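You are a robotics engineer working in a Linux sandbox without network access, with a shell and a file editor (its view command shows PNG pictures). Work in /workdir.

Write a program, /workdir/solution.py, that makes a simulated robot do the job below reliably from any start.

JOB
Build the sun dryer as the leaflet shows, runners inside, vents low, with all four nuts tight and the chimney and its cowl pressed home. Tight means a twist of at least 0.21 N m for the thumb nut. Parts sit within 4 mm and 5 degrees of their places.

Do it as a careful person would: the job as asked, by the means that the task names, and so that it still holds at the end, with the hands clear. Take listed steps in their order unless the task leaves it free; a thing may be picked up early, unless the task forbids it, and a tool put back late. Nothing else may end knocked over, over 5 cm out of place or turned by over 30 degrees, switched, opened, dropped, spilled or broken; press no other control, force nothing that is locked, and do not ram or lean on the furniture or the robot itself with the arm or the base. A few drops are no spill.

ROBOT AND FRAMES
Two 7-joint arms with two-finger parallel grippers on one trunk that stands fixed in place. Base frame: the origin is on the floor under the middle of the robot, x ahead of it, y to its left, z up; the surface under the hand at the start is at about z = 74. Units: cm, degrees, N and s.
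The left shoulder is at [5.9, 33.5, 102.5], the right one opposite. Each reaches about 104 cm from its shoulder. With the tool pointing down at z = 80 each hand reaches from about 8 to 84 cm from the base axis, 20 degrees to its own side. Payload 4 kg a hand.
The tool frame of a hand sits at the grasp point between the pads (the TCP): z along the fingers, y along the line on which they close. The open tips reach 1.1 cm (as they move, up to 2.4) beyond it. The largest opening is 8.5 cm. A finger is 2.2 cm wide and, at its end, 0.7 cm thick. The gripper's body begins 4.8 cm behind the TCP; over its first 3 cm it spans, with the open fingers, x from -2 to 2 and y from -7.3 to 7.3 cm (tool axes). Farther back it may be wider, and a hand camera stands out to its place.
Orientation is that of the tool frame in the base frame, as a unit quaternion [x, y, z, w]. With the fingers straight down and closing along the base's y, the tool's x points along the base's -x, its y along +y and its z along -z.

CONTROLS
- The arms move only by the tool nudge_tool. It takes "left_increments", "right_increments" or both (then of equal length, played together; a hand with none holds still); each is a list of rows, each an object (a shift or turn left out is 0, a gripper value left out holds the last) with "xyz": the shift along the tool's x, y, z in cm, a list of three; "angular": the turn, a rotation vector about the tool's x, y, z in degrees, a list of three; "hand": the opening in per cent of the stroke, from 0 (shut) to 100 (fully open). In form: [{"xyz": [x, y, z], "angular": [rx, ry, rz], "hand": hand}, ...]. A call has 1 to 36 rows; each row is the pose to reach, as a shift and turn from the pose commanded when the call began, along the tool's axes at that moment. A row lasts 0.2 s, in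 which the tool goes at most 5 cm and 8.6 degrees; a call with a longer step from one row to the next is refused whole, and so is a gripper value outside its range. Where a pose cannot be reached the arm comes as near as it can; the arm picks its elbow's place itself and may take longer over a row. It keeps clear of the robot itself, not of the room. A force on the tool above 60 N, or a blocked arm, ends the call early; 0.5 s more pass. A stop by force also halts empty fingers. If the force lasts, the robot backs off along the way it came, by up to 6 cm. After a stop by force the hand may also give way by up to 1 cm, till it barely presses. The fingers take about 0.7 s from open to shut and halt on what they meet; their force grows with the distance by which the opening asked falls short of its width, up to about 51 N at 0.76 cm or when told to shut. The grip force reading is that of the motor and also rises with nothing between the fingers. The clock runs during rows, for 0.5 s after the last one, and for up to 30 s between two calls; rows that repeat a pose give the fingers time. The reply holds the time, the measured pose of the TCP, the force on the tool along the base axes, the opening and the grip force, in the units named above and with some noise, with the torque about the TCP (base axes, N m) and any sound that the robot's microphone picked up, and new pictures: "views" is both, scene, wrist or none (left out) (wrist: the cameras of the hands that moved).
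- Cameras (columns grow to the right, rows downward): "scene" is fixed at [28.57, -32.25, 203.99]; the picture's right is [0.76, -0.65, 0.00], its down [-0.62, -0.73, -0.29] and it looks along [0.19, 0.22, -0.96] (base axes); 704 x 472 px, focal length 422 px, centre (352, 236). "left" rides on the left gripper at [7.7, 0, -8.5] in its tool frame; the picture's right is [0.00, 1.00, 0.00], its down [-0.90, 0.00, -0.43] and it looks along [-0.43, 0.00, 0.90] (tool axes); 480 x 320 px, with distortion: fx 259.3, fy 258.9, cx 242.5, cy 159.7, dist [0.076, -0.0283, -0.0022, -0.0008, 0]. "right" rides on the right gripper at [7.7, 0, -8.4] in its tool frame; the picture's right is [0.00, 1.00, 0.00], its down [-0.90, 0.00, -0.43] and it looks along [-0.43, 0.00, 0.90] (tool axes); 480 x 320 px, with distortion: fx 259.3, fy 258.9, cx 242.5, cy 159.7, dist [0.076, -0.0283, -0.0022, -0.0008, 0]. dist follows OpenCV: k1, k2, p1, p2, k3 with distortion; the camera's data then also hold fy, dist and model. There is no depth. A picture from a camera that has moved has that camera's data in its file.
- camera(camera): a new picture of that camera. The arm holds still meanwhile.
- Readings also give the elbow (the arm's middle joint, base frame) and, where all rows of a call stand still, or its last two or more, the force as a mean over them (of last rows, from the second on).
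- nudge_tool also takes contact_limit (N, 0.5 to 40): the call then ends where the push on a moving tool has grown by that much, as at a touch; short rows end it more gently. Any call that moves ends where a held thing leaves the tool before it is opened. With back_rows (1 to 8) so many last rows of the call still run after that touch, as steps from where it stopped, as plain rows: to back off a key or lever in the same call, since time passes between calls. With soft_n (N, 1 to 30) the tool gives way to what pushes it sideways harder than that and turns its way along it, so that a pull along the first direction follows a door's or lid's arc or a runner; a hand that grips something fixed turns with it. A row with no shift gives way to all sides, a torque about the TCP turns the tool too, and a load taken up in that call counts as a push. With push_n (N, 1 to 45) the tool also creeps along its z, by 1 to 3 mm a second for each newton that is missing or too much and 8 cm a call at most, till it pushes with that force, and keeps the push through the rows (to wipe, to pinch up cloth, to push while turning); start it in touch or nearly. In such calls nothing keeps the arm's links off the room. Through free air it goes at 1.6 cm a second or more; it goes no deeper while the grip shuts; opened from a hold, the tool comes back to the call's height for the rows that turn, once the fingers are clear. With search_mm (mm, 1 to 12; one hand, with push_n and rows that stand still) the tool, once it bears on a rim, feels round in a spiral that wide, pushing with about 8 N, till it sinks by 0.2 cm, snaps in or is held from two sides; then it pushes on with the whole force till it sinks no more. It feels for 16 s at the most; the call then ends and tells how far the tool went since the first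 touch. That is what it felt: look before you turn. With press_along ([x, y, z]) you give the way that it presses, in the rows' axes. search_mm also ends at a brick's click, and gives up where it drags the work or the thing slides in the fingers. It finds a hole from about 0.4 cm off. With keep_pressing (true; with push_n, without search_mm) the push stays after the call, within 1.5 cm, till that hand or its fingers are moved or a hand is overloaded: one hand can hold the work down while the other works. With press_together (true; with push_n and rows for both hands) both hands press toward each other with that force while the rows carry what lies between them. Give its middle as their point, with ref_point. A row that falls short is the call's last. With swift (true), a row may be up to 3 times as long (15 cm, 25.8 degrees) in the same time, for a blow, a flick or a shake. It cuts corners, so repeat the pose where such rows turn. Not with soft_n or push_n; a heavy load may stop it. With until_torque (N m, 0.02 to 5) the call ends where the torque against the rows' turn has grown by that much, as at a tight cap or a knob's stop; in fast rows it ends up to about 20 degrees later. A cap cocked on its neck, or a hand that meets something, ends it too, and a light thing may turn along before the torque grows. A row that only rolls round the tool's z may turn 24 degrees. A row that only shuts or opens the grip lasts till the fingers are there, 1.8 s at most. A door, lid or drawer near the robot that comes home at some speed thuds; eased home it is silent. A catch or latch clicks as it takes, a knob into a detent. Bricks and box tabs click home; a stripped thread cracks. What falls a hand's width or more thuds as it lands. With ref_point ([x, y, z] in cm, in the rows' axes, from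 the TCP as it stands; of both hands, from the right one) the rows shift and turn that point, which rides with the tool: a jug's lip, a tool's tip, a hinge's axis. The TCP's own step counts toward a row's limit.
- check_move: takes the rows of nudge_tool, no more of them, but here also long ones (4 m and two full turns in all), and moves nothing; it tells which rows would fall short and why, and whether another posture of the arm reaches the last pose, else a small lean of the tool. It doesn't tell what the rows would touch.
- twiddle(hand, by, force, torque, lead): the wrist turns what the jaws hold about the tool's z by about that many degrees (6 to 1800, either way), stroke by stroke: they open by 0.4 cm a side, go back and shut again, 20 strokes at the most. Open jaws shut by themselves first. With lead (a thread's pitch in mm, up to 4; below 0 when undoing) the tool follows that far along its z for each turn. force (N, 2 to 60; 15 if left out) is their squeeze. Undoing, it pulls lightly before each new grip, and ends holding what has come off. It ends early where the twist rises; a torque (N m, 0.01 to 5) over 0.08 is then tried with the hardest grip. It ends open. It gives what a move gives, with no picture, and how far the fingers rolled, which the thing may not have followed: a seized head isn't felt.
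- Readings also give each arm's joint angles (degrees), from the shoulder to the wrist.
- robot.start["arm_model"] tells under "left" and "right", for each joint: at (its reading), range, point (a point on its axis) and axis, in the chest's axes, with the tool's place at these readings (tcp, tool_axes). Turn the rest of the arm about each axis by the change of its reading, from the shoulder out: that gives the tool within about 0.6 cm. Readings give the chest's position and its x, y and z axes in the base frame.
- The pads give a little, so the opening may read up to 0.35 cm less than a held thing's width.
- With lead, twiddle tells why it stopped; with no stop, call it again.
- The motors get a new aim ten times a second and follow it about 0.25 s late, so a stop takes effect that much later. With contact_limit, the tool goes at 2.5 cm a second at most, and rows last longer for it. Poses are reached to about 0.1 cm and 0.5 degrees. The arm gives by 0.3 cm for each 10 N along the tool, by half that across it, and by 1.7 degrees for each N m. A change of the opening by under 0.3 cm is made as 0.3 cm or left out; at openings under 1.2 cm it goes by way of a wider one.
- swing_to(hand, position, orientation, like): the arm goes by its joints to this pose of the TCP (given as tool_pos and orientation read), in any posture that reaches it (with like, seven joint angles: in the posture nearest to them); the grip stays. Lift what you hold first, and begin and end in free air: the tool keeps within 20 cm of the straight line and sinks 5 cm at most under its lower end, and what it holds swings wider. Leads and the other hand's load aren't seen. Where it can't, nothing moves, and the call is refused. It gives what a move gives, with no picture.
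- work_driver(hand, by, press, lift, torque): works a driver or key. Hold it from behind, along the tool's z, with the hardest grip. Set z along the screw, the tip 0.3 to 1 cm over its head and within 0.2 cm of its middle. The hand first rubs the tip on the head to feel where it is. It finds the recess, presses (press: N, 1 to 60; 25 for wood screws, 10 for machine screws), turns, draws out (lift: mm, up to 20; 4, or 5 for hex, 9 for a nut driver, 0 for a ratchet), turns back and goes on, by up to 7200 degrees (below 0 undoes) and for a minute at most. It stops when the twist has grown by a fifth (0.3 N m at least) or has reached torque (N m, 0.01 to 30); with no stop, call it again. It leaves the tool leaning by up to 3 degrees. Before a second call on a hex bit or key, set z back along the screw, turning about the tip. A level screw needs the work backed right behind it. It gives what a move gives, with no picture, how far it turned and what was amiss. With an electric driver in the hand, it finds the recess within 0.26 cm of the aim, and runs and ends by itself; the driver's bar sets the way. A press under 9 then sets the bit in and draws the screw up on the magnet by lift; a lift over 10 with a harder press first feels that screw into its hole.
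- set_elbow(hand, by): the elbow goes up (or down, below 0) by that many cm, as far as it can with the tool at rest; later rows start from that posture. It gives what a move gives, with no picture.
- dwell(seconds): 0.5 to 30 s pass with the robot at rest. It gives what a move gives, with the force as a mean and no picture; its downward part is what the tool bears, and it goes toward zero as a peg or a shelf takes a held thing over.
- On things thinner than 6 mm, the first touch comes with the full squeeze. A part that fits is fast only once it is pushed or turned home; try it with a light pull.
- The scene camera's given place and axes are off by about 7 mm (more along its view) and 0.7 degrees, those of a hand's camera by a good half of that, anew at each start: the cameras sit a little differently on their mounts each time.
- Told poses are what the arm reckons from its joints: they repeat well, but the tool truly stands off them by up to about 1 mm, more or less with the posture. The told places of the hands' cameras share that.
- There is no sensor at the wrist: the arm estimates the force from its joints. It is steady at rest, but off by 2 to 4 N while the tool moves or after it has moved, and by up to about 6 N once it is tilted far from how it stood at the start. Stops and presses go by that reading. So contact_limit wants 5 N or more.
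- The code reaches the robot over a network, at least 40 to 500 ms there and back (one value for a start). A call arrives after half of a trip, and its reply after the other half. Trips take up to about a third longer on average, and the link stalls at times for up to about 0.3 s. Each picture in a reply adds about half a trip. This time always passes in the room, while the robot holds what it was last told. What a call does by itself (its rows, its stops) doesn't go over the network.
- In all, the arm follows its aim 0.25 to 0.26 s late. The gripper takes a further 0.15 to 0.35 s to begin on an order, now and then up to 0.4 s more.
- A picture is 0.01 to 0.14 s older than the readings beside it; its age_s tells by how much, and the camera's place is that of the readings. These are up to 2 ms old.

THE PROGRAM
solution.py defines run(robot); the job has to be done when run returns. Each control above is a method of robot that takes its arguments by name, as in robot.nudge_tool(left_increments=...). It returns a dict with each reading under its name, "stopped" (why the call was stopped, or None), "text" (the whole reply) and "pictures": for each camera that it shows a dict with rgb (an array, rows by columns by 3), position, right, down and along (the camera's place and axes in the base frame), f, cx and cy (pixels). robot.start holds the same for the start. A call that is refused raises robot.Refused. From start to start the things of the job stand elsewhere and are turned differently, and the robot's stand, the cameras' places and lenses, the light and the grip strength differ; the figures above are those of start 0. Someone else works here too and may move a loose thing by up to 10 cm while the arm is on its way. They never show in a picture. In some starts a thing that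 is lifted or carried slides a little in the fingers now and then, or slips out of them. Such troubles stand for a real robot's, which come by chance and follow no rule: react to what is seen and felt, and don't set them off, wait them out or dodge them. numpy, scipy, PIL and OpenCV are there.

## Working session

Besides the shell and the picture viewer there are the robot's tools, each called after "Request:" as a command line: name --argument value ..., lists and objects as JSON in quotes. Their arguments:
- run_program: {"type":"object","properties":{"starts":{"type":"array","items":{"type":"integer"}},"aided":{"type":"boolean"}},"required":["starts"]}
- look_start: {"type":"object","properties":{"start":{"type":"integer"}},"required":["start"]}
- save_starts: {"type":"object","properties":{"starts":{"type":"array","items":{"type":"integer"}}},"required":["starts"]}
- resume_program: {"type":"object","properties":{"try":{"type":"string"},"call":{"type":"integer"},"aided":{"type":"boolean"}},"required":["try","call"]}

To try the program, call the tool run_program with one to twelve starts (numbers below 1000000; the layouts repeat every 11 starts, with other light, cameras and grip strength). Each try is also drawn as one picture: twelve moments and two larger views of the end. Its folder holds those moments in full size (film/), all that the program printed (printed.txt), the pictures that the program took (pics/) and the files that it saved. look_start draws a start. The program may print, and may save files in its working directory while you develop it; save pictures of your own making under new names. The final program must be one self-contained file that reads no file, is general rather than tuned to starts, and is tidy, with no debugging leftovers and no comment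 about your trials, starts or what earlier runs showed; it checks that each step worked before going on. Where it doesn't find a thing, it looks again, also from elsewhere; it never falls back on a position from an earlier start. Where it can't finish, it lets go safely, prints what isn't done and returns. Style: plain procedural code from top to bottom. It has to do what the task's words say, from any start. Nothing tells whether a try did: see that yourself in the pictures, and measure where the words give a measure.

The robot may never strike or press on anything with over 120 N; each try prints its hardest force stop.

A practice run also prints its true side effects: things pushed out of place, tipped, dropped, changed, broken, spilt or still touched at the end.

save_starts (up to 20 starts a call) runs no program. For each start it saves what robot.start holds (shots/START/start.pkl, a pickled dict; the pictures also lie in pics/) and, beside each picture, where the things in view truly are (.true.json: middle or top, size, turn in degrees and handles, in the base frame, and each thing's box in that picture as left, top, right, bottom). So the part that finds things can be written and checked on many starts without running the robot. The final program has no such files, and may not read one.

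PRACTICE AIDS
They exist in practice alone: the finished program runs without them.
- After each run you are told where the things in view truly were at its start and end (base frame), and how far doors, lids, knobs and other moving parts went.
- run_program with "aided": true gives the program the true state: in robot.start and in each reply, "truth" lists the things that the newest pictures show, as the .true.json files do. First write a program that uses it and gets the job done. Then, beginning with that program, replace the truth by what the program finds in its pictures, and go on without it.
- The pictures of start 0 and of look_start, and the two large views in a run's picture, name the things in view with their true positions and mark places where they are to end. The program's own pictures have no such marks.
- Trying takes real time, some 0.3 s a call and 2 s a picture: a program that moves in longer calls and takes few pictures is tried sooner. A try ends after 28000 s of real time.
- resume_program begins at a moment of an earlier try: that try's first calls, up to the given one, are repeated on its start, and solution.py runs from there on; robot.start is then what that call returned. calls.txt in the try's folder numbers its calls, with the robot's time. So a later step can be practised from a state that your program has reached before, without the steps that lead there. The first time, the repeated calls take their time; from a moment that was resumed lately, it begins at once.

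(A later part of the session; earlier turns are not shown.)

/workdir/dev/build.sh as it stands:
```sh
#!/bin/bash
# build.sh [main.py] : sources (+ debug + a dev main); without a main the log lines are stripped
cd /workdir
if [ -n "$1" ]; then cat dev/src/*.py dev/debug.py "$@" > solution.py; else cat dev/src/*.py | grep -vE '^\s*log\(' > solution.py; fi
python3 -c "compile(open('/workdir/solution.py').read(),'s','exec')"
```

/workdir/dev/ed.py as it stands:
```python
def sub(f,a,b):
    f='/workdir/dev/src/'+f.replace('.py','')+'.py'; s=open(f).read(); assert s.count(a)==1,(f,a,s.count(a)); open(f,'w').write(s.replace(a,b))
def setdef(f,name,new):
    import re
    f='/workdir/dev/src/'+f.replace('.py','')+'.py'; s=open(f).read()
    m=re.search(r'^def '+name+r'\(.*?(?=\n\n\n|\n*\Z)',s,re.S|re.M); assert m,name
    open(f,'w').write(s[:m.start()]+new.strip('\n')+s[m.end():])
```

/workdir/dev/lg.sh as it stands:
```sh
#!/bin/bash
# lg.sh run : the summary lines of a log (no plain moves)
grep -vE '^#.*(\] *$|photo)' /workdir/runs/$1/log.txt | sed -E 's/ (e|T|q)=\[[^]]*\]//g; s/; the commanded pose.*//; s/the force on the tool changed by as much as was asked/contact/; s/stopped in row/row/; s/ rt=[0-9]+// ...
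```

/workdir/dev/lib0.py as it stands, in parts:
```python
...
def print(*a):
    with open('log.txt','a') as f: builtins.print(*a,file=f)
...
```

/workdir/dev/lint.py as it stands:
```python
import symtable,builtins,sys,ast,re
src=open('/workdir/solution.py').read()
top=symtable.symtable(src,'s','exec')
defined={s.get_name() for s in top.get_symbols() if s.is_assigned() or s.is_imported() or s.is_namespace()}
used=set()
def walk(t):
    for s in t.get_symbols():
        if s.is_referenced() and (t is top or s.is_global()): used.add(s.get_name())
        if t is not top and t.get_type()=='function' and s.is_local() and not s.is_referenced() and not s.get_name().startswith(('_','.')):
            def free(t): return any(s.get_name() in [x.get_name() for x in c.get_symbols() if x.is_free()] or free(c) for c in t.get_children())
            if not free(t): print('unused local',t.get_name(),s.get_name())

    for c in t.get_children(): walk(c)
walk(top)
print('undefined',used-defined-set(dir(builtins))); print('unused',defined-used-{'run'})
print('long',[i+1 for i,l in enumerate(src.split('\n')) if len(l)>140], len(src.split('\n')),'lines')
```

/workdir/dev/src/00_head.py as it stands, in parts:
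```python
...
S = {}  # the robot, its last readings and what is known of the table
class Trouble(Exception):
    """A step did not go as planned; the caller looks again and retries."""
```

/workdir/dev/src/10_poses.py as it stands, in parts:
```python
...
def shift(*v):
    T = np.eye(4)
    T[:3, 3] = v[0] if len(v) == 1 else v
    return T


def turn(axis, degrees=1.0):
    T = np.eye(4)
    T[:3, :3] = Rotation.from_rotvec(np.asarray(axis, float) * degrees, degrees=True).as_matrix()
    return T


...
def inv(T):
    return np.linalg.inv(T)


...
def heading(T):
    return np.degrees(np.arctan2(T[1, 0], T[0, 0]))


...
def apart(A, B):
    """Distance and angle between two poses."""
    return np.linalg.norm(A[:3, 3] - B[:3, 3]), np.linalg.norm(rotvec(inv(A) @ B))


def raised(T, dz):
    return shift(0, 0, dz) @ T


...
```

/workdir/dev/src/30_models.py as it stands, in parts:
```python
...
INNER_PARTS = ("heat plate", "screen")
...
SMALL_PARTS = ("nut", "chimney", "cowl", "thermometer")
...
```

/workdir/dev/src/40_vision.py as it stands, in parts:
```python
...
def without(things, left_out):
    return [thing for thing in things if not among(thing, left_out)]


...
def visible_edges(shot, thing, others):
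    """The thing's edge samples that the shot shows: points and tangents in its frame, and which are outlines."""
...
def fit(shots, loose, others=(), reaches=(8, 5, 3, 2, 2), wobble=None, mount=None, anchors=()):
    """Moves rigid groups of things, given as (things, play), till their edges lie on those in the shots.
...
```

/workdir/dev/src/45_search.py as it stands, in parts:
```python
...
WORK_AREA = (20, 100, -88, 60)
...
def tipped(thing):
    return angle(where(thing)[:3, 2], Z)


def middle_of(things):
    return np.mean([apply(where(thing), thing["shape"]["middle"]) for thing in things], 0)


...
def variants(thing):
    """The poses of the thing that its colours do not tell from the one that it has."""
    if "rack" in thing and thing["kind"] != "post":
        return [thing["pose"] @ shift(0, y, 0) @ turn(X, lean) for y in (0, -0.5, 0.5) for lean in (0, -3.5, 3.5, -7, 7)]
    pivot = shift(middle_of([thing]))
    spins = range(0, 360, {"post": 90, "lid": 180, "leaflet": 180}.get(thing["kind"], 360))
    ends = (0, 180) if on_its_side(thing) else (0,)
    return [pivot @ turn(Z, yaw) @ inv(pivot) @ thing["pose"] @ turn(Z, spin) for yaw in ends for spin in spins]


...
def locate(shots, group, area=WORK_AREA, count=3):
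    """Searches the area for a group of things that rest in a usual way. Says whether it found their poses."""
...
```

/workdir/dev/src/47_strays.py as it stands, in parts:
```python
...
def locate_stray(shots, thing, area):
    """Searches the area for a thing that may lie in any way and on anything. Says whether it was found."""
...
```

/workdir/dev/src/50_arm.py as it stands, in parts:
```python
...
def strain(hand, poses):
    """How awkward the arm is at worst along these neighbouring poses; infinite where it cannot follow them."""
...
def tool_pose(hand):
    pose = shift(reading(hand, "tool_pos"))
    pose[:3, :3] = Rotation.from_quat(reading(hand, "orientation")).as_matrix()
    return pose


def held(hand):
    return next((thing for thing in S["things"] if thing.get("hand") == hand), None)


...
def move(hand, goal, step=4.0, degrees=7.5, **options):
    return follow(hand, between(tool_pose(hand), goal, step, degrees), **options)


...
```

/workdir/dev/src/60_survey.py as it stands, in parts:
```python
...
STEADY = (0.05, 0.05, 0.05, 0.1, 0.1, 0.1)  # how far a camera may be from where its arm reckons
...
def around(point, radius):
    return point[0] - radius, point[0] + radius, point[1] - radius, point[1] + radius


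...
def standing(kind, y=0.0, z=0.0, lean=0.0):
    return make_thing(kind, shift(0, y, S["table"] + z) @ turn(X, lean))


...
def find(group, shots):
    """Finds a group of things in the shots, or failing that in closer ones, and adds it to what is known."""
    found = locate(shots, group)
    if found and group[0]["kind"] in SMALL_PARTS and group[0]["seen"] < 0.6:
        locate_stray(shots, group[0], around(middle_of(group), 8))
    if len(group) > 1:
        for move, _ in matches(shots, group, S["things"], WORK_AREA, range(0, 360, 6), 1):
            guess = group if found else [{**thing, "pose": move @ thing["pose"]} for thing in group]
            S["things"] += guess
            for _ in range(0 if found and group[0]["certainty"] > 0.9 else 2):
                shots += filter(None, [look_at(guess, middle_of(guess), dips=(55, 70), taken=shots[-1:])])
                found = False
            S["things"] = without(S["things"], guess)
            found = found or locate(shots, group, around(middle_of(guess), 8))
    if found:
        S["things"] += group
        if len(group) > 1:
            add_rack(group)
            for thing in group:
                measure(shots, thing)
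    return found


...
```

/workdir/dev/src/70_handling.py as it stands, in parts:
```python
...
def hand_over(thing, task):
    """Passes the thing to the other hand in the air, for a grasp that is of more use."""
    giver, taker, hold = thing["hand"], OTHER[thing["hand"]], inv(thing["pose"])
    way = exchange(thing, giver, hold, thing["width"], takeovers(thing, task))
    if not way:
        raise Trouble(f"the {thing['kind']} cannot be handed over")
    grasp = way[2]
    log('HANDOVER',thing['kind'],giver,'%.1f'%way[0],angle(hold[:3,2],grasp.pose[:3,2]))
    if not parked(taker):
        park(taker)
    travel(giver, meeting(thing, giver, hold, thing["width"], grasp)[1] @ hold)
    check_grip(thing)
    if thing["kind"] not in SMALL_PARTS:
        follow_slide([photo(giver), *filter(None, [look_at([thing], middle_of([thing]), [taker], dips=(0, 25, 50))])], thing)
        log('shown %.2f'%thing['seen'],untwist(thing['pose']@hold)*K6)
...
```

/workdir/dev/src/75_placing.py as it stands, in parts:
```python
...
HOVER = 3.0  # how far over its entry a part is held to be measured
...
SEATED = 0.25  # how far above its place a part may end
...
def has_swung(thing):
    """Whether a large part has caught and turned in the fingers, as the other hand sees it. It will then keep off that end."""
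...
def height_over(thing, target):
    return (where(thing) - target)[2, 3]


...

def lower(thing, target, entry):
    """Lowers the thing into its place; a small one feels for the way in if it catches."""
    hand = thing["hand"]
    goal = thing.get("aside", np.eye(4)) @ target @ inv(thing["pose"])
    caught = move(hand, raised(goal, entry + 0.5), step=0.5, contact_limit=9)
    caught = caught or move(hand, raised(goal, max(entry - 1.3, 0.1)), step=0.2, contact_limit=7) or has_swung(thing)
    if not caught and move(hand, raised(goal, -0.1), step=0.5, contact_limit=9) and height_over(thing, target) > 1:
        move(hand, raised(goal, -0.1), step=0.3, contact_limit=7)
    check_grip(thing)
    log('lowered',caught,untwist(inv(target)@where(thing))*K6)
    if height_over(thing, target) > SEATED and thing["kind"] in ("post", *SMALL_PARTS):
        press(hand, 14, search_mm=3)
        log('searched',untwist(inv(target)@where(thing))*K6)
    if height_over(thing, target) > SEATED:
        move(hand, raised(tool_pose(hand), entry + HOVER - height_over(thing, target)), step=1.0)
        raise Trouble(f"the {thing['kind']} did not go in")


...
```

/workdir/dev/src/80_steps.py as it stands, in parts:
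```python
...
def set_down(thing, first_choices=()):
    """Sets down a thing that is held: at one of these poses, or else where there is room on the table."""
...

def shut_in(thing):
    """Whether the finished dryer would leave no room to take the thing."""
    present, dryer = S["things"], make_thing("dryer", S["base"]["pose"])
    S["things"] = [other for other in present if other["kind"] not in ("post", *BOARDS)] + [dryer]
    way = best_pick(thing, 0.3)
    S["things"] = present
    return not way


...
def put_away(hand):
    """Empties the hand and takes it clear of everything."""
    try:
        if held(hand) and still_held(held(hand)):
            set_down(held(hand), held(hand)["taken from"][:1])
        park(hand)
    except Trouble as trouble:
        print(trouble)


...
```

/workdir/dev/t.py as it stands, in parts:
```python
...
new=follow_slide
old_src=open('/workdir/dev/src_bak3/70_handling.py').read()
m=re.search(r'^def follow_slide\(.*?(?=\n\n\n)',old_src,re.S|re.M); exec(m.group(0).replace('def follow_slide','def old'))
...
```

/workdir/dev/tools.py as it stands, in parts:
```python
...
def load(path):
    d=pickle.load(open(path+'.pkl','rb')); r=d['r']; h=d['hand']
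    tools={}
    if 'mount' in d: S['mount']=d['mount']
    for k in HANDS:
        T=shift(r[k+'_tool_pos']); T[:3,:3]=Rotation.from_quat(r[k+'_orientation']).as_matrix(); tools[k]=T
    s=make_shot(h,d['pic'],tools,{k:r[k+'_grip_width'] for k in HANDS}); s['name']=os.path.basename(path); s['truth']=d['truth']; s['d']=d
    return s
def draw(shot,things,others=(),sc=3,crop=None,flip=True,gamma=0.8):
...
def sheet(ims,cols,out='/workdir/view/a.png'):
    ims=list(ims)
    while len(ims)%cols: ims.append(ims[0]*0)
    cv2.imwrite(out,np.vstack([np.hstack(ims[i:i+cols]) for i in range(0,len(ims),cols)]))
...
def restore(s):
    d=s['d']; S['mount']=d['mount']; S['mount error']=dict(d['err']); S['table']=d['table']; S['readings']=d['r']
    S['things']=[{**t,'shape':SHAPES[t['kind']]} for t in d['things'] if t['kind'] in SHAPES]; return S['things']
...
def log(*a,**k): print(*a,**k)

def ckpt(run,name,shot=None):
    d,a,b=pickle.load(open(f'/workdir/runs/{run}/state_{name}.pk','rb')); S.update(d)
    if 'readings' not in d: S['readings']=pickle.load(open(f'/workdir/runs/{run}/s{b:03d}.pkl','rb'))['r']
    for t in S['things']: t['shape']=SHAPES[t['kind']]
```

```bash
cd /workdir/dev; cat > e1.py <<'EOF'
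exec(open('/workdir/dev/ed.py').read())
sub('75_placing','''def lower(thing, target, entry):
    """Lowers the thing into its place; a small one feels for the way in if it catches."""
    hand = thing["hand"]
    goal = thing.get("aside", np.eye(4)) @ target @ inv(thing["pose"])
    caught = move(hand, raised(goal, entry + 0.5), step=0.5, contact_limit=9)
    caught = caught or move(hand, raised(goal, max(entry - 1.3, 0.1)), step=0.2, contact_limit=7) or has_swung(thing)
''','''def way_in(thing, target, entry):
    """The tool's poses just before and just after a thing goes in. The heat plate passes the posts' tops aslant."""
    hold = inv(thing["pose"])
    ways = [[raised(target @ hold, entry + 0.5), raised(target @ hold, max(entry - 1.3, 0.1))]]
    if thing["kind"] == "heat plate":
        ways += [[raised(target @ turn(Y, share * tip) @ hold, entry + up) for share, up in ((1, HOVER), (1, -3.2), (0, -4))]
                 for tip in (13, -13)]
    return min(ways, key=lambda way: strain(thing["hand"], way) + 10 * (way is ways[0]))


def lower(thing, target, entry):
    """Lowers the thing into its place; a small one feels for the way in if it catches."""
    hand, aim = thing["hand"], thing.get("aside", np.eye(4)) @ target
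    goal, (first, *rest) = aim @ inv(thing["pose"]), way_in(thing, aim, entry)
    caught = move(hand, first, step=0.5, degrees=2, contact_limit=9)
    caught = caught or any(move(hand, pose, step=0.2, degrees=1, contact_limit=7) for pose in rest) or has_swung(thing)
''')
sub('75_placing','''    if height_over(thing, target) > SEATED:
        move(hand, raised(tool_pose(hand), entry''','''    if height_over(thing, target) > SEATED + 0.5 * (thing["kind"] in INNER_PARTS):
        move(hand, raised(tool_pose(hand), entry''')
sub('70_handling','''    if not way:
        raise Trouble(f"the {thing['kind']} cannot be handed over")''','''    if not way:
        put_back(thing)
        raise Trouble(f"the {thing['kind']} has to be taken anew")''')
sub('80_steps','''def shut_in(thing):''','''def put_back(thing):
    pose, rack = thing["taken from"]
    set_down(thing, [pose])
    if rack and apart(thing["pose"], pose)[0] < 1:
        thing["rack"] = rack


def shut_in(thing):''')
sub('80_steps','''            set_down(held(hand), held(hand)["taken from"][:1])''','''            put_back(held(hand))''')
EOF
python3 e1.py; sed -n 1,94p src/50_arm.py; cat m1.py m0.py; grep CHECKPOINT ../runs/027_start59/log.txt
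```

```text
# ---------------------------------------------------------------- the arms

JOINT_LIMITS = np.array([175, 126, 175, 145, 175, 117, 175.0])
MIRROR = {"left": np.eye(4), "right": np.diag([1.0, -1, 1, 1])}


def learn_arms(start):
    """Takes the shoulder's place and the links' lengths from the arm model; the right arm mirrors the left."""
    model = start["arm_model"]["left"]
    points = np.array(model["point"])
    S["shoulder"] = points[0] * [1, 1, 0] + np.array(start["chest position"]) + points[1] * Z
    S["links"] = [np.linalg.norm(a - b) for a, b in ((points[1], points[3]), (points[3], points[5]), (points[5], model["tcp"]))]


def spin(axis, degrees):
    return Rotation.from_rotvec(np.outer(degrees, axis), degrees=True).as_matrix()


def forward(hand, joints):
    """Tool poses for rows of joint angles, and the shoulder, elbow, wrist and TCP for each."""
    q = np.atleast_2d(joints)
    upper = spin(Z, -q[:, 0]) @ spin(Y, q[:, 1])
    fore = upper @ spin(Z, q[:, 2]) @ spin(Y, q[:, 3])
    tool = fore @ spin(Z, q[:, 4]) @ spin(Y, q[:, 5]) @ spin(Z, q[:, 6] + 180)
    links = [length * axes[:, :, 2] for length, axes in zip(S["links"], (upper, fore, tool))]
    line = S["shoulder"] + np.cumsum(np.stack([0 * links[0], *links], 1), 1)
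    poses = np.tile(np.eye(4), (len(q), 1, 1))
    poses[:, :3, :3], poses[:, :3, 3] = tool, line[:, 3]
    return MIRROR[hand] @ poses @ MIRROR[hand], line @ MIRROR[hand][:3, :3]


@functools.lru_cache(maxsize=20000)
def postures(hand, entries):
    """Joint angles that reach the pose with these entries, for a range of elbow places, and how awkward each is."""
    pose = MIRROR[hand] @ np.reshape(entries, (4, 4)) @ MIRROR[hand]
    upper, fore, tool = S["links"]
    to_wrist = pose[:3, 3] - tool * pose[:3, 2] - S["shoulder"]
    reach = np.linalg.norm(to_wrist)
    if not 25 < reach < upper + fore - 0.6:
        return np.zeros((0, 7)), np.zeros(0)
    bend = np.degrees(np.arccos((reach ** 2 - upper ** 2 - fore ** 2) / (2 * upper * fore)))
    lift = np.arccos((upper ** 2 + reach ** 2 - fore ** 2) / (2 * upper * reach))
    up, inward, ahead = frame(np.zeros(3), to_wrist, Z)[:3, :3].T
    swivel = np.arange(-10, 76, 5.0)
    outward = np.outer(np.cos(np.radians(swivel)), up) - np.outer(np.sin(np.radians(swivel)), inward)
    elbow = np.cos(lift) * ahead + np.sin(lift) * outward
    q1, q2 = -np.degrees(np.arctan2(elbow[:, 1], elbow[:, 0])), np.degrees(np.arccos(elbow[:, 2]))
    axes = spin(Z, -q1) @ spin(Y, q2)
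    forearm = np.einsum("nji,nj->ni", axes, to_wrist - upper * elbow)
    q3, q4 = np.degrees(np.arctan2(forearm[:, 1], forearm[:, 0])), np.full(len(swivel), bend)
    wrist = (axes @ spin(Z, q3) @ spin(Y, q4)).transpose(0, 2, 1) @ pose[:3, :3] @ np.diag([-1, -1, 1])
    q = np.c_[q1, q2, q3, q4, np.degrees(np.c_[np.arctan2(wrist[:, 1, 2], wrist[:, 0, 2]), np.arccos(wrist[:, 2, 2].clip(-1, 1)),
                                               np.arctan2(wrist[:, 2, 1], -wrist[:, 2, 0])])]
    room = np.c_[JOINT_LIMITS - np.abs(q), q[:, 5] - 5, q[:, 3] - 5]
    cost = ((swivel - 10) / 40) ** 2 + (np.maximum(0, 1 - room / [25, 20, 25, 20, 40, 20, 45, 25, 30]) ** 2).sum(1) * 3
    cost += max(0, (16 + np.degrees(lift) - angle(to_wrist, Z)) / 10) ** 2  # an upright upper arm may flip over
    fine = (room > 5).all(1)
    return q[fine], cost[fine]


def best_posture(hand, pose, near=None):
    """The easiest joint angles for the pose (close to near, if given) and their cost; None if it is out of reach."""
    q, cost = postures(hand, tuple(pose.round(4).flat))
    if near is not None and len(q):
        cost = cost + 1e3 * (np.abs(q - near).max(1) > 100)
    return (q[cost.argmin()], cost.min()) if len(q) and cost.min() < 1e3 else (None, np.inf)


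def strain(hand, poses):
    """How awkward the arm is at worst along these neighbouring poses; infinite where it cannot follow them."""
    q, worst = None, 0
    for pose in poses:
        q, cost = best_posture(hand, pose, q)
        worst = max(worst, cost)
        if q is None:
            break
    return worst


def command(name, **arguments):
    try:
        reply = getattr(S["robot"], name)(**arguments)
    except S["robot"].Refused as refusal:
        raise Trouble(f"{name} was refused: {refusal}") from None
    if "left_tool_pos" in reply:
        S["readings"] = reply
    S["heard"] += reply["text"].partition("heard:")[2].partition("\n")[0]
    return reply


def reading(hand, name):
    return np.array(S["readings"][f"{hand}_{name}"], float)


def run(robot):
    resume(robot,'024_start38/state_7.pk')
    keep=min(loose('nut'),key=lambda t:abs(t['pose'][0,3]-70.4))
    for t in loose('nut'):
        if t is not keep: t['kind']='other'
    k=STEPS[7]
    log(build([(k[0],k[1],k[2][:1],k[3])]))
    for hand in HANDS: put_away(hand)
def spin_nut(hand,nut,degrees):
    nut['turned']=2000; return 'skipped'
def bears_twist(hand): return True
CHECKPOINT 0 call 30
CHECKPOINT 1 call 98
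CHECKPOINT 2 call 137
CHECKPOINT 3 call 173
```

```bash
cd /workdir; grep -H "^leaflet" runs/02[1-7]*/log.txt | sed 's#runs/##; s#/log.txt:leaflet##' | awk '{split($1,a,"start"); print a[2]%11, $0}' | sort -n | cut -c1-90; grep -H "^thermometer" runs/02[1-7]*/log.txt | sed 's#runs/##; s#/log.txt:thermometer##' | awk '{split($1,a,"start"); print a[2]%11, $0}' | sort -n | cut -c1-90 | grep -E '^(7|8|9|10) '
```

```text
0 024_start33 [85.98 27.48 74.  ] yaw 1.5 tip 0.0 seen 0.87 
0 027_start55 [85.92 27.54 74.  ] yaw 1.6 tip 0.0 seen 0.87 
1 022_start12 [85.64 36.46 74.  ] yaw -1.1 tip 0.0 seen 0.76 
1 023_start23 [85.37 33.88 74.  ] yaw -1.0 tip 0.0 seen 0.80 
1 024_start34 [85.51 30.49 74.  ] yaw -1.1 tip 0.0 seen 0.87 
1 025_start45 [85.48 30.48 74.  ] yaw -1.1 tip 0.0 seen 0.92 
1 027_start56 [85.52 33.83 74.  ] yaw -1.0 tip 0.0 seen 0.80 
2 023_start24 [84.1  23.73 74.  ] yaw 0.0 tip 0.0 seen 0.92 
2 024_start35 [84.18 23.82 74.  ] yaw -0.0 tip 0.0 seen 0.95 
2 025_start46 [84.16 23.77 74.  ] yaw 0.2 tip 0.0 seen 0.96 
2 027_start57 [84.11 23.9  74.  ] yaw 0.2 tip 0.0 seen 0.92 
3 024_start36 [82.52 34.93 74.  ] yaw -2.1 tip 0.0 seen 0.85 
3 025_start47 [82.48 30.59 74.  ] yaw -2.8 tip 0.0 seen 0.70 
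3 027_start58 [82.6  34.75 74.  ] yaw -2.2 tip 0.0 seen 0.82 
4 024_start37 [83.66 22.91 74.  ] yaw -6.1 tip 0.0 seen 0.93 
4 025_start48 [83.79 22.97 74.  ] yaw -6.3 tip 0.0 seen 0.93 
4 027_start59 [83.84 23.1  74.  ] yaw -6.2 tip 0.0 seen 0.92 
5 022_start16 [89.83 27.69 74.  ] yaw 0.2 tip 0.0 seen 0.77 
5 023_start27 [90.01 27.69 74.  ] yaw 0.2 tip 0.0 seen 0.94 
5 024_start38 [89.99 27.74 74.  ] yaw 0.3 tip 0.0 seen 0.93 
5 025_start49 [90.01 27.7  74.  ] yaw 0.2 tip 0.0 seen 0.94 
5 027_start60 [89.95 27.75 74.  ] yaw 0.2 tip 0.0 seen 0.96 
6 021_start17 [82.04 19.98 74.  ] yaw -8.7 tip 0.0 seen 0.94 
6 022_start17 [81.92 20.1  74.  ] yaw -8.3 tip 0.0 seen 0.94 
6 023_start28 [81.98 20.08 74.  ] yaw -8.6 tip 0.0 seen 0.93 
6 025_start39 [82.   20.06 74.  ] yaw -8.5 tip 0.0 seen 0.94 
6 027_start50 [82.04 20.05 74.  ] yaw -8.5 tip 0.0 seen 0.94 
7 021_start18 [81.37 43.66 74.  ] yaw -1.0 tip 0.0 seen 0.86 
7 027_start51 [81.64 42.73 74.  ] yaw -1.4 tip 0.0 seen 0.92 
8 021_start19 [86.26 33.52 74.  ] yaw -1.5 tip 0.0 seen 0.71 
8 022_start19 [86.25 35.99 74.  ] yaw -1.4 tip 0.0 seen 0.85 
8 023_start30 [86.29 36.1  74.  ] yaw -1.5 tip 0.0 seen 0.82 
8 027_start52 [86.21 36.07 74.  ] yaw -1.5 tip 0.0 seen 0.87 
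9 021_start20 [78.98 16.6  74.  ] yaw -4.9 tip 0.0 seen 0.92 
9 022_start20 [78.68 12.29 74.  ] yaw -4.8 tip 0.0 seen 0.97 
9 023_start31 [78.61 12.14 74.  ] yaw -5.0 tip 0.0 seen 0.90 
9 027_start53 [78.52 12.26 74.  ] yaw -4.8 tip 0.0 seen 0.96 
10 021_start21 [90.2 18.  74. ] yaw 1.4 tip 0.0 seen 0.88 
10 027_start54 [89.96 18.4  74.  ] yaw 1.7 tip 0.0 seen 0.94 
7 021_start18 [29.83 10.47 74.  ] yaw 0.0 tip 0.0 seen 0.63 
7 027_start51 [29.84 10.6  74.  ] yaw 0.1 tip 0.0 seen 0.64 
8 021_start19 [35.57  6.3  74.14] yaw 152.0 tip 47.0 seen 0.46 
8 022_start19 [81.06 13.02 74.14] yaw -3.3 tip 47.0 seen 0.46 
8 023_start30 [31.84  6.87 73.98] yaw 13.4 tip 47.6 seen 0.92 
8 027_start52 [81.05 13.25 74.14] yaw -1.4 tip 47.0 seen 0.56 
9 021_start20 [ 27.04 -17.67  74.14] yaw 94.8 tip 47.0 seen 0.90 
9 022_start20 [ 27.03 -17.66  74.14] yaw 94.5 tip 47.0 seen 0.91 
9 023_start31 [ 26.99 -17.71  74.14] yaw 94.1 tip 47.0 seen 0.94 
9 027_start53 [ 26.95 -17.69  74.14] yaw 94.3 tip 47.1 seen 0.88 
10 021_start21 [ 36.27 -22.92  74.  ] yaw 0.0 tip 0.0 seen 0.90 
10 027_start54 [ 36.18 -22.88  74.  ] yaw 0.0 tip 0.0 seen 0.95 
```

```bash
cd /workdir/dev; cat > t.py <<'EOF'
exec(open('/workdir/dev/tools.py').read())
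run='027_start52'
ckpt(run,'0'); th=list(S['things'])
shots=[load(f'/workdir/runs/{run}/s{i:03d}') for i in range(1,15)]
lf=[t for t in th if t['kind'] in('leaflet','thermometer')]
ims=[draw(s,lf,th,sc=1.3) for s in shots if len(visible_edges(s,lf[0],th)[0])>3]
print(len(ims)); sheet(ims[:6],3)
EOF
python3 t.py
```

```text
2
```

View /workdir/view/a.png

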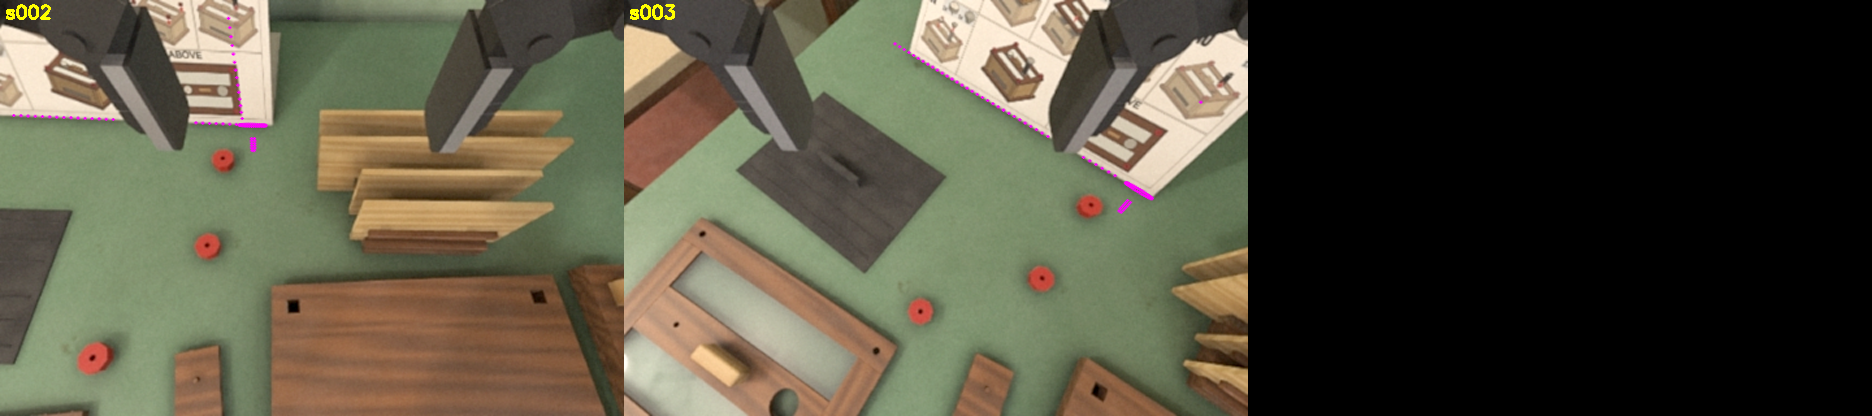

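```bash
cd /workdir/dev; cat > e1.py <<'EOF'
exec(open('/workdir/dev/ed.py').read())
sub('45_search','''    pivot = shift(middle_of([thing]))
    spins = range(0, 360, {"post": 90, "lid": 180, "leaflet": 180}.get(thing["kind"], 360))
''','''    if thing["kind"] == "leaflet":
        return [thing["pose"] @ turn(Z, spin) @ shift(0, y, 0) for spin in (0, 180) for y in (0, -2, 2, -4, 4, -6, 6)]
    pivot = shift(middle_of([thing]))
    spins = range(0, 360, {"post": 90, "lid": 180}.get(thing["kind"], 360))
''')
EOF
python3 e1.py; cat > t.py <<'EOF'
exec(open('/workdir/dev/tools.py').read())
import re,time
for run in sys.argv[1:]:
    ckpt(run,'0'); th=list(S['things'])
    n=0
    for l in open(f'/workdir/runs/{run}/log.txt'):
        n+=' photo ' in l
        if 'SURVEY DONE' in l: break
    shots=[load(f'/workdir/runs/{run}/s{i:03d}') for i in range(1,n+1)]
    old=[t for t in th if t['kind']=='leaflet'][0]
    S['things']=[t for t in th if t['kind'] in('base','lid','heat plate','screen')]
    t=standing('leaflet'); t0=time.time(); ok=locate(shots[:14],[t])
    out=f"{int(run.split('start')[1])%11} {run} {old['pose'][:2,3].round(1)} -> {t['pose'][:2,3].round(1)} yaw {heading(t['pose']):.0f} {t['seen']:.2f} {time.time()-t0:.0f}s |"
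    S['things']=[x for x in th if x['kind'] not in('leaflet','thermometer')]+[t]
    old=[t for t in th if t['kind']=='thermometer'][0]
    t=standing('thermometer'); ok=locate(shots,[t])
    print(out,old['pose'][:2,3].round(1),'%.2f'%old['seen'],'->',ok,t['pose'][:2,3].round(1),'%.2f tip %.0f'%(t.get('seen',0),tipped(t)),flush=True)
EOF
(timeout 550 python3 t.py 027_start5{0,1,2,3,4,5,6} 022_start{12,19} > /tmp/a.txt 2>&1 &  timeout 550 python3 t.py 027_start5{7,8,9} 027_start60 023_start{23,30} 025_start47 024_start3{4,6} > /tmp/b.txt 2>&1; wait); sort -n /tmp/a.txt /tmp/b.txt | cut -c1-200
```

```text
0 027_start55 [85.9 27.5] -> [85.9 27.4] yaw 2 0.86 2s | [35.3 16. ] 0.71 -> True [35.2 15.8] 0.69 tip 0
1 022_start12 [85.6 36.5] -> [85.5 29.2] yaw -1 0.90 2s | [ 32.  -10.4] 0.90 -> True [ 32.  -10.4] 0.87 tip 0
1 023_start23 [85.4 33.9] -> [85.3 29.5] yaw -1 0.93 2s | [ 32.  -10.5] 0.90 -> True [ 32.  -10.5] 0.85 tip 0
1 024_start34 [85.5 30.5] -> [85.4 29.3] yaw -1 0.92 2s | [ 32.1 -10.5] 0.87 -> True [ 32.1 -10.4] 0.68 tip 0
1 027_start56 [85.5 33.8] -> [85.4 29.3] yaw -1 0.90 2s | [ 32.  -10.4] 0.89 -> True [ 32.  -10.5] 0.84 tip 0
2 027_start57 [84.1 23.9] -> [84.1 24.9] yaw 0 0.95 2s | [ 27.7 -21.2] 0.93 -> True [ 27.7 -21.2] 0.85 tip 0
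3 024_start36 [82.5 34.9] -> [82.3 30.4] yaw -2 0.91 2s | [ 28.5 -27.1] 0.70 -> True [ 28.5 -27.1] 0.73 tip 0
3 025_start47 [82.5 30.6] -> [82.5 30.5] yaw -3 0.70 2s | [ 28.4 -27.1] 0.72 -> True [ 28.4 -27. ] 0.72 tip 0
3 027_start58 [82.6 34.8] -> [82.4 30.3] yaw -2 0.91 2s | [ 28.4 -27.2] 0.71 -> True [ 28.5 -27.1] 0.71 tip 0
4 027_start59 [83.8 23.1] -> [83.8 23.1] yaw -6 0.91 2s | [26.2  2.9] 0.77 -> True [26.2  2.9] 0.82 tip 0
5 027_start60 [89.9 27.7] -> [89.9 27.7] yaw 0 0.94 2s | [ 36.6 -14.6] 0.93 -> True [ 36.6 -14.6] 0.87 tip 0
6 027_start50 [82. 20.] -> [82.  19.9] yaw -9 0.94 2s | [37.5 11.1] 0.77 -> True [37.5 11. ] 0.80 tip 0
7 027_start51 [81.6 42.7] -> [81.6 39.2] yaw -1 0.90 2s | [29.8 10.6] 0.64 -> True [29.8 10.4] 0.62 tip 0
8 022_start19 [86.2 36. ] -> [86.1 31.6] yaw -1 0.86 2s | [81.1 13. ] 0.46 -> False [0. 0.] 0.00 tip 0
8 023_start30 [86.3 36.1] -> [86.2 31.6] yaw -1 0.86 2s | [31.8  6.9] 0.92 -> False [0. 0.] 0.00 tip 0
8 027_start52 [86.2 36.1] -> [86.1 31.6] yaw -1 0.89 2s | [81.  13.3] 0.56 -> True [33.9  6.8] 0.47 tip 0
9 027_start53 [78.5 12.3] -> [78.6 12.1] yaw -5 0.89 2s | [ 27.  -17.7] 0.88 -> True [ 26.9 -17.7] 0.83 tip 47
10 027_start54 [90.  18.4] -> [89.9 18.4] yaw 2 0.94 2s | [ 36.2 -22.9] 0.95 -> True [ 36.2 -22.9] 0.90 tip 0
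```

```bash
cd /workdir/dev; cat > t.py <<'EOF'
exec(open('/workdir/dev/tools.py').read())
import re,time
for run in sys.argv[1:]:
    ckpt(run,'0'); th=list(S['things'])
    n=0
    for l in open(f'/workdir/runs/{run}/log.txt'):
        n+=' photo ' in l
        if 'SURVEY DONE' in l: break
    shots=[load(f'/workdir/runs/{run}/s{i:03d}') for i in range(1,n+1)]
    S['things']=[t for t in th if t['kind'] in('base','lid','heat plate','screen')]
    fit(shots, [([S['things'][0]], (.1, .1, 0.03, 0.1, 0.1, .3))], [], (3, 2, 2), STEADY)
    t=standing('leaflet'); ok=locate(shots[:14],[t])
    S['things']=[x for x in th if x['kind'] not in('leaflet','thermometer')]+[t]
    old=[t for t in th if t['kind']=='thermometer'][0]
    t=standing('thermometer'); ok=locate(shots,[t])
    print(run,n,'locate',ok,t['pose'][:3,3].round(1),'%.2f tip %.0f'%(t.get('seen',0),tipped(t)),flush=True)
    t0=time.time(); ok=locate_stray(shots,t,WORK_AREA)
    print('   stray',ok,t['pose'][:3,3].round(1),'%.2f tip %.0f'%(t.get('seen',0),tipped(t)),'%.0fs'%(time.time()-t0),flush=True)
EOF
(timeout 550 python3 t.py 027_start5{2,1,5} 022_start19 > /tmp/a.txt 2>&1 &  timeout 550 python3 t.py 023_start30 027_start5{3,8} > /tmp/b.txt 2>&1; wait); cat /tmp/a.txt /tmp/b.txt | cut -c1-200
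```

```text
027_start52 14 locate True [31.9  8.9 74.1] 0.46 tip 47
stray thermometer 14 1.4 ['0.92/223/50', '0.92/221/50', '0.92/221/49', '0.90/221/47', '0.89/220/47'] [31.763  6.894 74.166] 74
   stray True [31.8  6.9 74.2] 0.92 tip 50 13s
027_start51 14 locate True [29.8 10.6 74. ] 0.64 tip 0
stray thermometer 14 1.4 ['0.85/169/174', '0.83/163/175', '0.83/159/180', '0.80/153/171', '0.83/125/16'] [30.205 11.279 74.045] 74
   stray True [30.2 11.3 74. ] 0.83 tip 16 12s
027_start55 14 locate True [35.3 16.  74. ] 0.71 tip 0
stray thermometer 14 1.4 ['0.82/144/8', '0.81/141/16', '0.70/142/179', '0.80/137/10', '0.79/136/16'] [35.506 16.191 73.896] 74
   stray True [35.5 16.2 73.9] 0.82 tip 8 13s
022_start19 14 locate False [ 0.  0. 74.] 0.00 tip 0
stray thermometer 14 1.5 ['0.90/223/47', '0.90/222/47', '0.90/222/47', '0.90/216/49', '0.90/214/49'] [31.844  6.857 73.986] 74
   stray True [31.8  6.9 74. ] 0.90 tip 47 14s
023_start30 14 locate True [33.8  6.8 74. ] 0.47 tip 0
stray thermometer 14 1.5 ['0.92/234/48', '0.91/229/48', '0.91/228/47', '0.92/226/49', '0.91/222/49'] [31.845  6.866 73.981] 74
   stray True [31.8  6.9 74. ] 0.92 tip 48 13s
027_start53 14 locate True [ 27.  -17.7  74.1] 0.88 tip 47
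stray thermometer 14 1.2 ['0.86/170/47', '0.86/169/47', '0.86/169/47', '0.86/169/47', '0.86/162/47'] [ 26.875 -17.667  74.003] 74
   stray True [ 26.9 -17.7  74. ] 0.86 tip 47 13s
027_start58 14 locate True [ 28.4 -27.2  74. ] 0.71 tip 0
stray thermometer 14 1.4 ['0.84/162/176', '0.82/152/177', '0.89/142/12', '0.76/136/180', '0.86/132/12'] [ 28.33  -27.8    73.964] 74
   stray True [ 28.3 -27.8  74. ] 0.89 tip 12 12s
```

```bash
cd /workdir/dev; cat > e1.py <<'EOF'
exec(open('/workdir/dev/ed.py').read())
sub('60_survey','''    found = locate(shots, group)
    if found and group[0]["kind"] in SMALL_PARTS and group[0]["seen"] < 0.6:
        locate_stray(shots, group[0], around(middle_of(group), 8))
''','''    found, first = locate(shots, group), group[0]
    for area in [around(middle_of(group), 8)] * found + [WORK_AREA] if first["kind"] in SMALL_PARTS else ():
        trial, seen = dict(first), first.get("seen", 0)
        if seen < 0.6 and locate_stray(shots, trial, area) and trial["seen"] > seen:
            found = True
            first.update(trial)
''')
sub('60_survey','''found and group[0]["certainty"] > 0.9''','''found and first["certainty"] > 0.9''')
EOF
python3 e1.py; ./lg.sh 027_start52 200 | awk '/STEP DONE chimney/{p=1} p' | head -12; cat > t.py <<'EOF'
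exec(open('/workdir/dev/tools.py').read())
import re,time
run='027_start52'
shots=[load(f'/workdir/runs/{run}/s{i:03d}') for i in range(107,117)]
th=restore(shots[-1])
for t in th:
    if t['kind']=='leaflet': t['pose']=t['pose']@shift(0,-4.5,0)
S['things']=[t for t in th if t['kind']!='thermometer']
d,_,_=pickle.load(open(f'/workdir/runs/{run}/state_9.pk','rb')); S['table top']=d['table top']
for k in (5,10):
    t={**standing('thermometer'),'stray':True}
    ok=find([t],shots[:k]); print(k,ok,t['pose'][:3,3],t.get('seen'),tipped(t)); S['things']=without(S['things'],[t])
print([x for x in shots[0]['truth'] or [] if 'therm' in x['name']])
EOF
python3 t.py
```

```text
STEP DONE chimney
CHECKPOINT 9 call 424
PLAN thermometer pick_to_hand_over left 3.1 slant 13 (4.0, 5.5, 0.75, 0.5)
pre-grasp thermometer 0.14 40.0 [ 2.64 -0. 2.84 130.53 -0. -121.58]
second look 0.19 60.0 [ 0.13 0.33 0.14 -0.53 0.01 0.49]
stray thermometer 3 17.7 ['0.42/4/90', '0.40/-1/77', '0.40/-7/74', '0.31/-5/47', '0.34/-7/90'] [86.73 13.43 74.53] 74
stray thermometer 4 15.0 ['0.42/6/76', '0.40/-6/108', '0.38/-9/108', '0.36/-10/90', '0.36/-14/71'] [0. 0. 0.] 74
stray thermometer 5 13.0 ['0.43/8/115', '0.36/-10/47', '0.33/-11/90', '0.34/-12/90', '0.35/-13/73'] [87.69 11.98 77.63] 74
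stray thermometer 6 13.0 ['0.39/-33/103', '0.33/-35/74', '0.27/-34/90', '0.27/-42/90', '0.28/-43/69'] [0. 0. 0.] 74
stray thermometer 7 12.7 ['0.30/-47/76', '0.28/-55/90', '0.31/-57/90', '0.30/-57/103', '0.27/-58/69'] [0. 0. 0.] 74
LOST thermometer 7 0.26 [81.05 13.25 74.14] tip 47 False
TROUBLE the thermometer was not where it had beenTraceback (most recent call last):
  File "/workdir/dev/t.py", line 12, in <module>
    ok=find([t],shots[:k]); print(k,ok,t['pose'][:3,3],t.get('seen'),tipped(t)); S['things']=without(S['things'],[t])
  File "SRC", line 1282, in find
TypeError: can't multiply sequence by non-int of type 'numpy.bool'
```

```bash
cd /workdir/dev; cat > e1.py <<'EOF'
exec(open('/workdir/dev/ed.py').read())
sub('60_survey','''    found, first = locate(shots, group), group[0]
    for area in [around(middle_of(group), 8)] * found + [WORK_AREA] if first["kind"] in SMALL_PARTS else ():
        trial, seen = dict(first), first.get("seen", 0)
        if seen < 0.6 and locate_stray(shots, trial, area) and trial["seen"] > seen:
            found = True
            first.update(trial)
''','''    found = locate_small(shots, group[0]) if group[0]["kind"] in SMALL_PARTS else locate(shots, group)
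''')
sub('60_survey','''found and first["certainty"] > 0.9''','''found and group[0]["certainty"] > 0.9''')
s=open('/workdir/dev/src/47_strays.py').read().rstrip('\n')
open('/workdir/dev/src/47_strays.py','w').write(s+'''


def locate_small(shots, thing):
    """Searches the table for a small part: as it usually rests and, if that fits badly, in any way. Says whether it was found."""
    seen = thing["seen"] if locate(shots, [thing]) else 0
    for area in (around(middle_of([thing]), 8), WORK_AREA) if seen else (WORK_AREA,):
        trial = dict(thing)
        if seen < 0.6 and locate_stray(shots, trial, area) and trial["seen"] > seen:
            seen = trial["seen"]
            thing.update(trial)
    return seen > 0


''')
EOF
python3 e1.py; python3 t.py
```

```text
stray thermometer 5 0.1 ['0.85/57/90', '0.76/46/84', '0.58/38/110', '0.54/32/47', '0.58/30/49'] [31.765  5.322 75.738] 74
5 True [31.765  5.322 75.738] 0.8450704225352113 89.94536906813433
stray thermometer 10 0.1 ['0.88/102/90', '0.90/101/90', '0.67/57/99', '0.63/54/90', '0.57/44/47'] [31.739  5.316 75.833] 74
10 True [31.739  5.316 75.833] 0.88 90.00064529628044
[{'name': 'thermometer', 'centre': [32.7, 6.8, 76.0], 'size': [4.0, 4.0, 3.4], 'yaw': 150.0, 'tilt': 90, 'foot_top_z': [73.2, 78.7]}]
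```

```bash
cd /workdir; dev/build.sh dev/m0.py; python3 dev/lint.py | grep -v "unused local"
```

```text
undefined set()
unused {'_os', 'resume'}
long [831, 1374, 1858, 2289, 2294, 2295, 2300, 2301, 2307, 2315] 2319 lines
```

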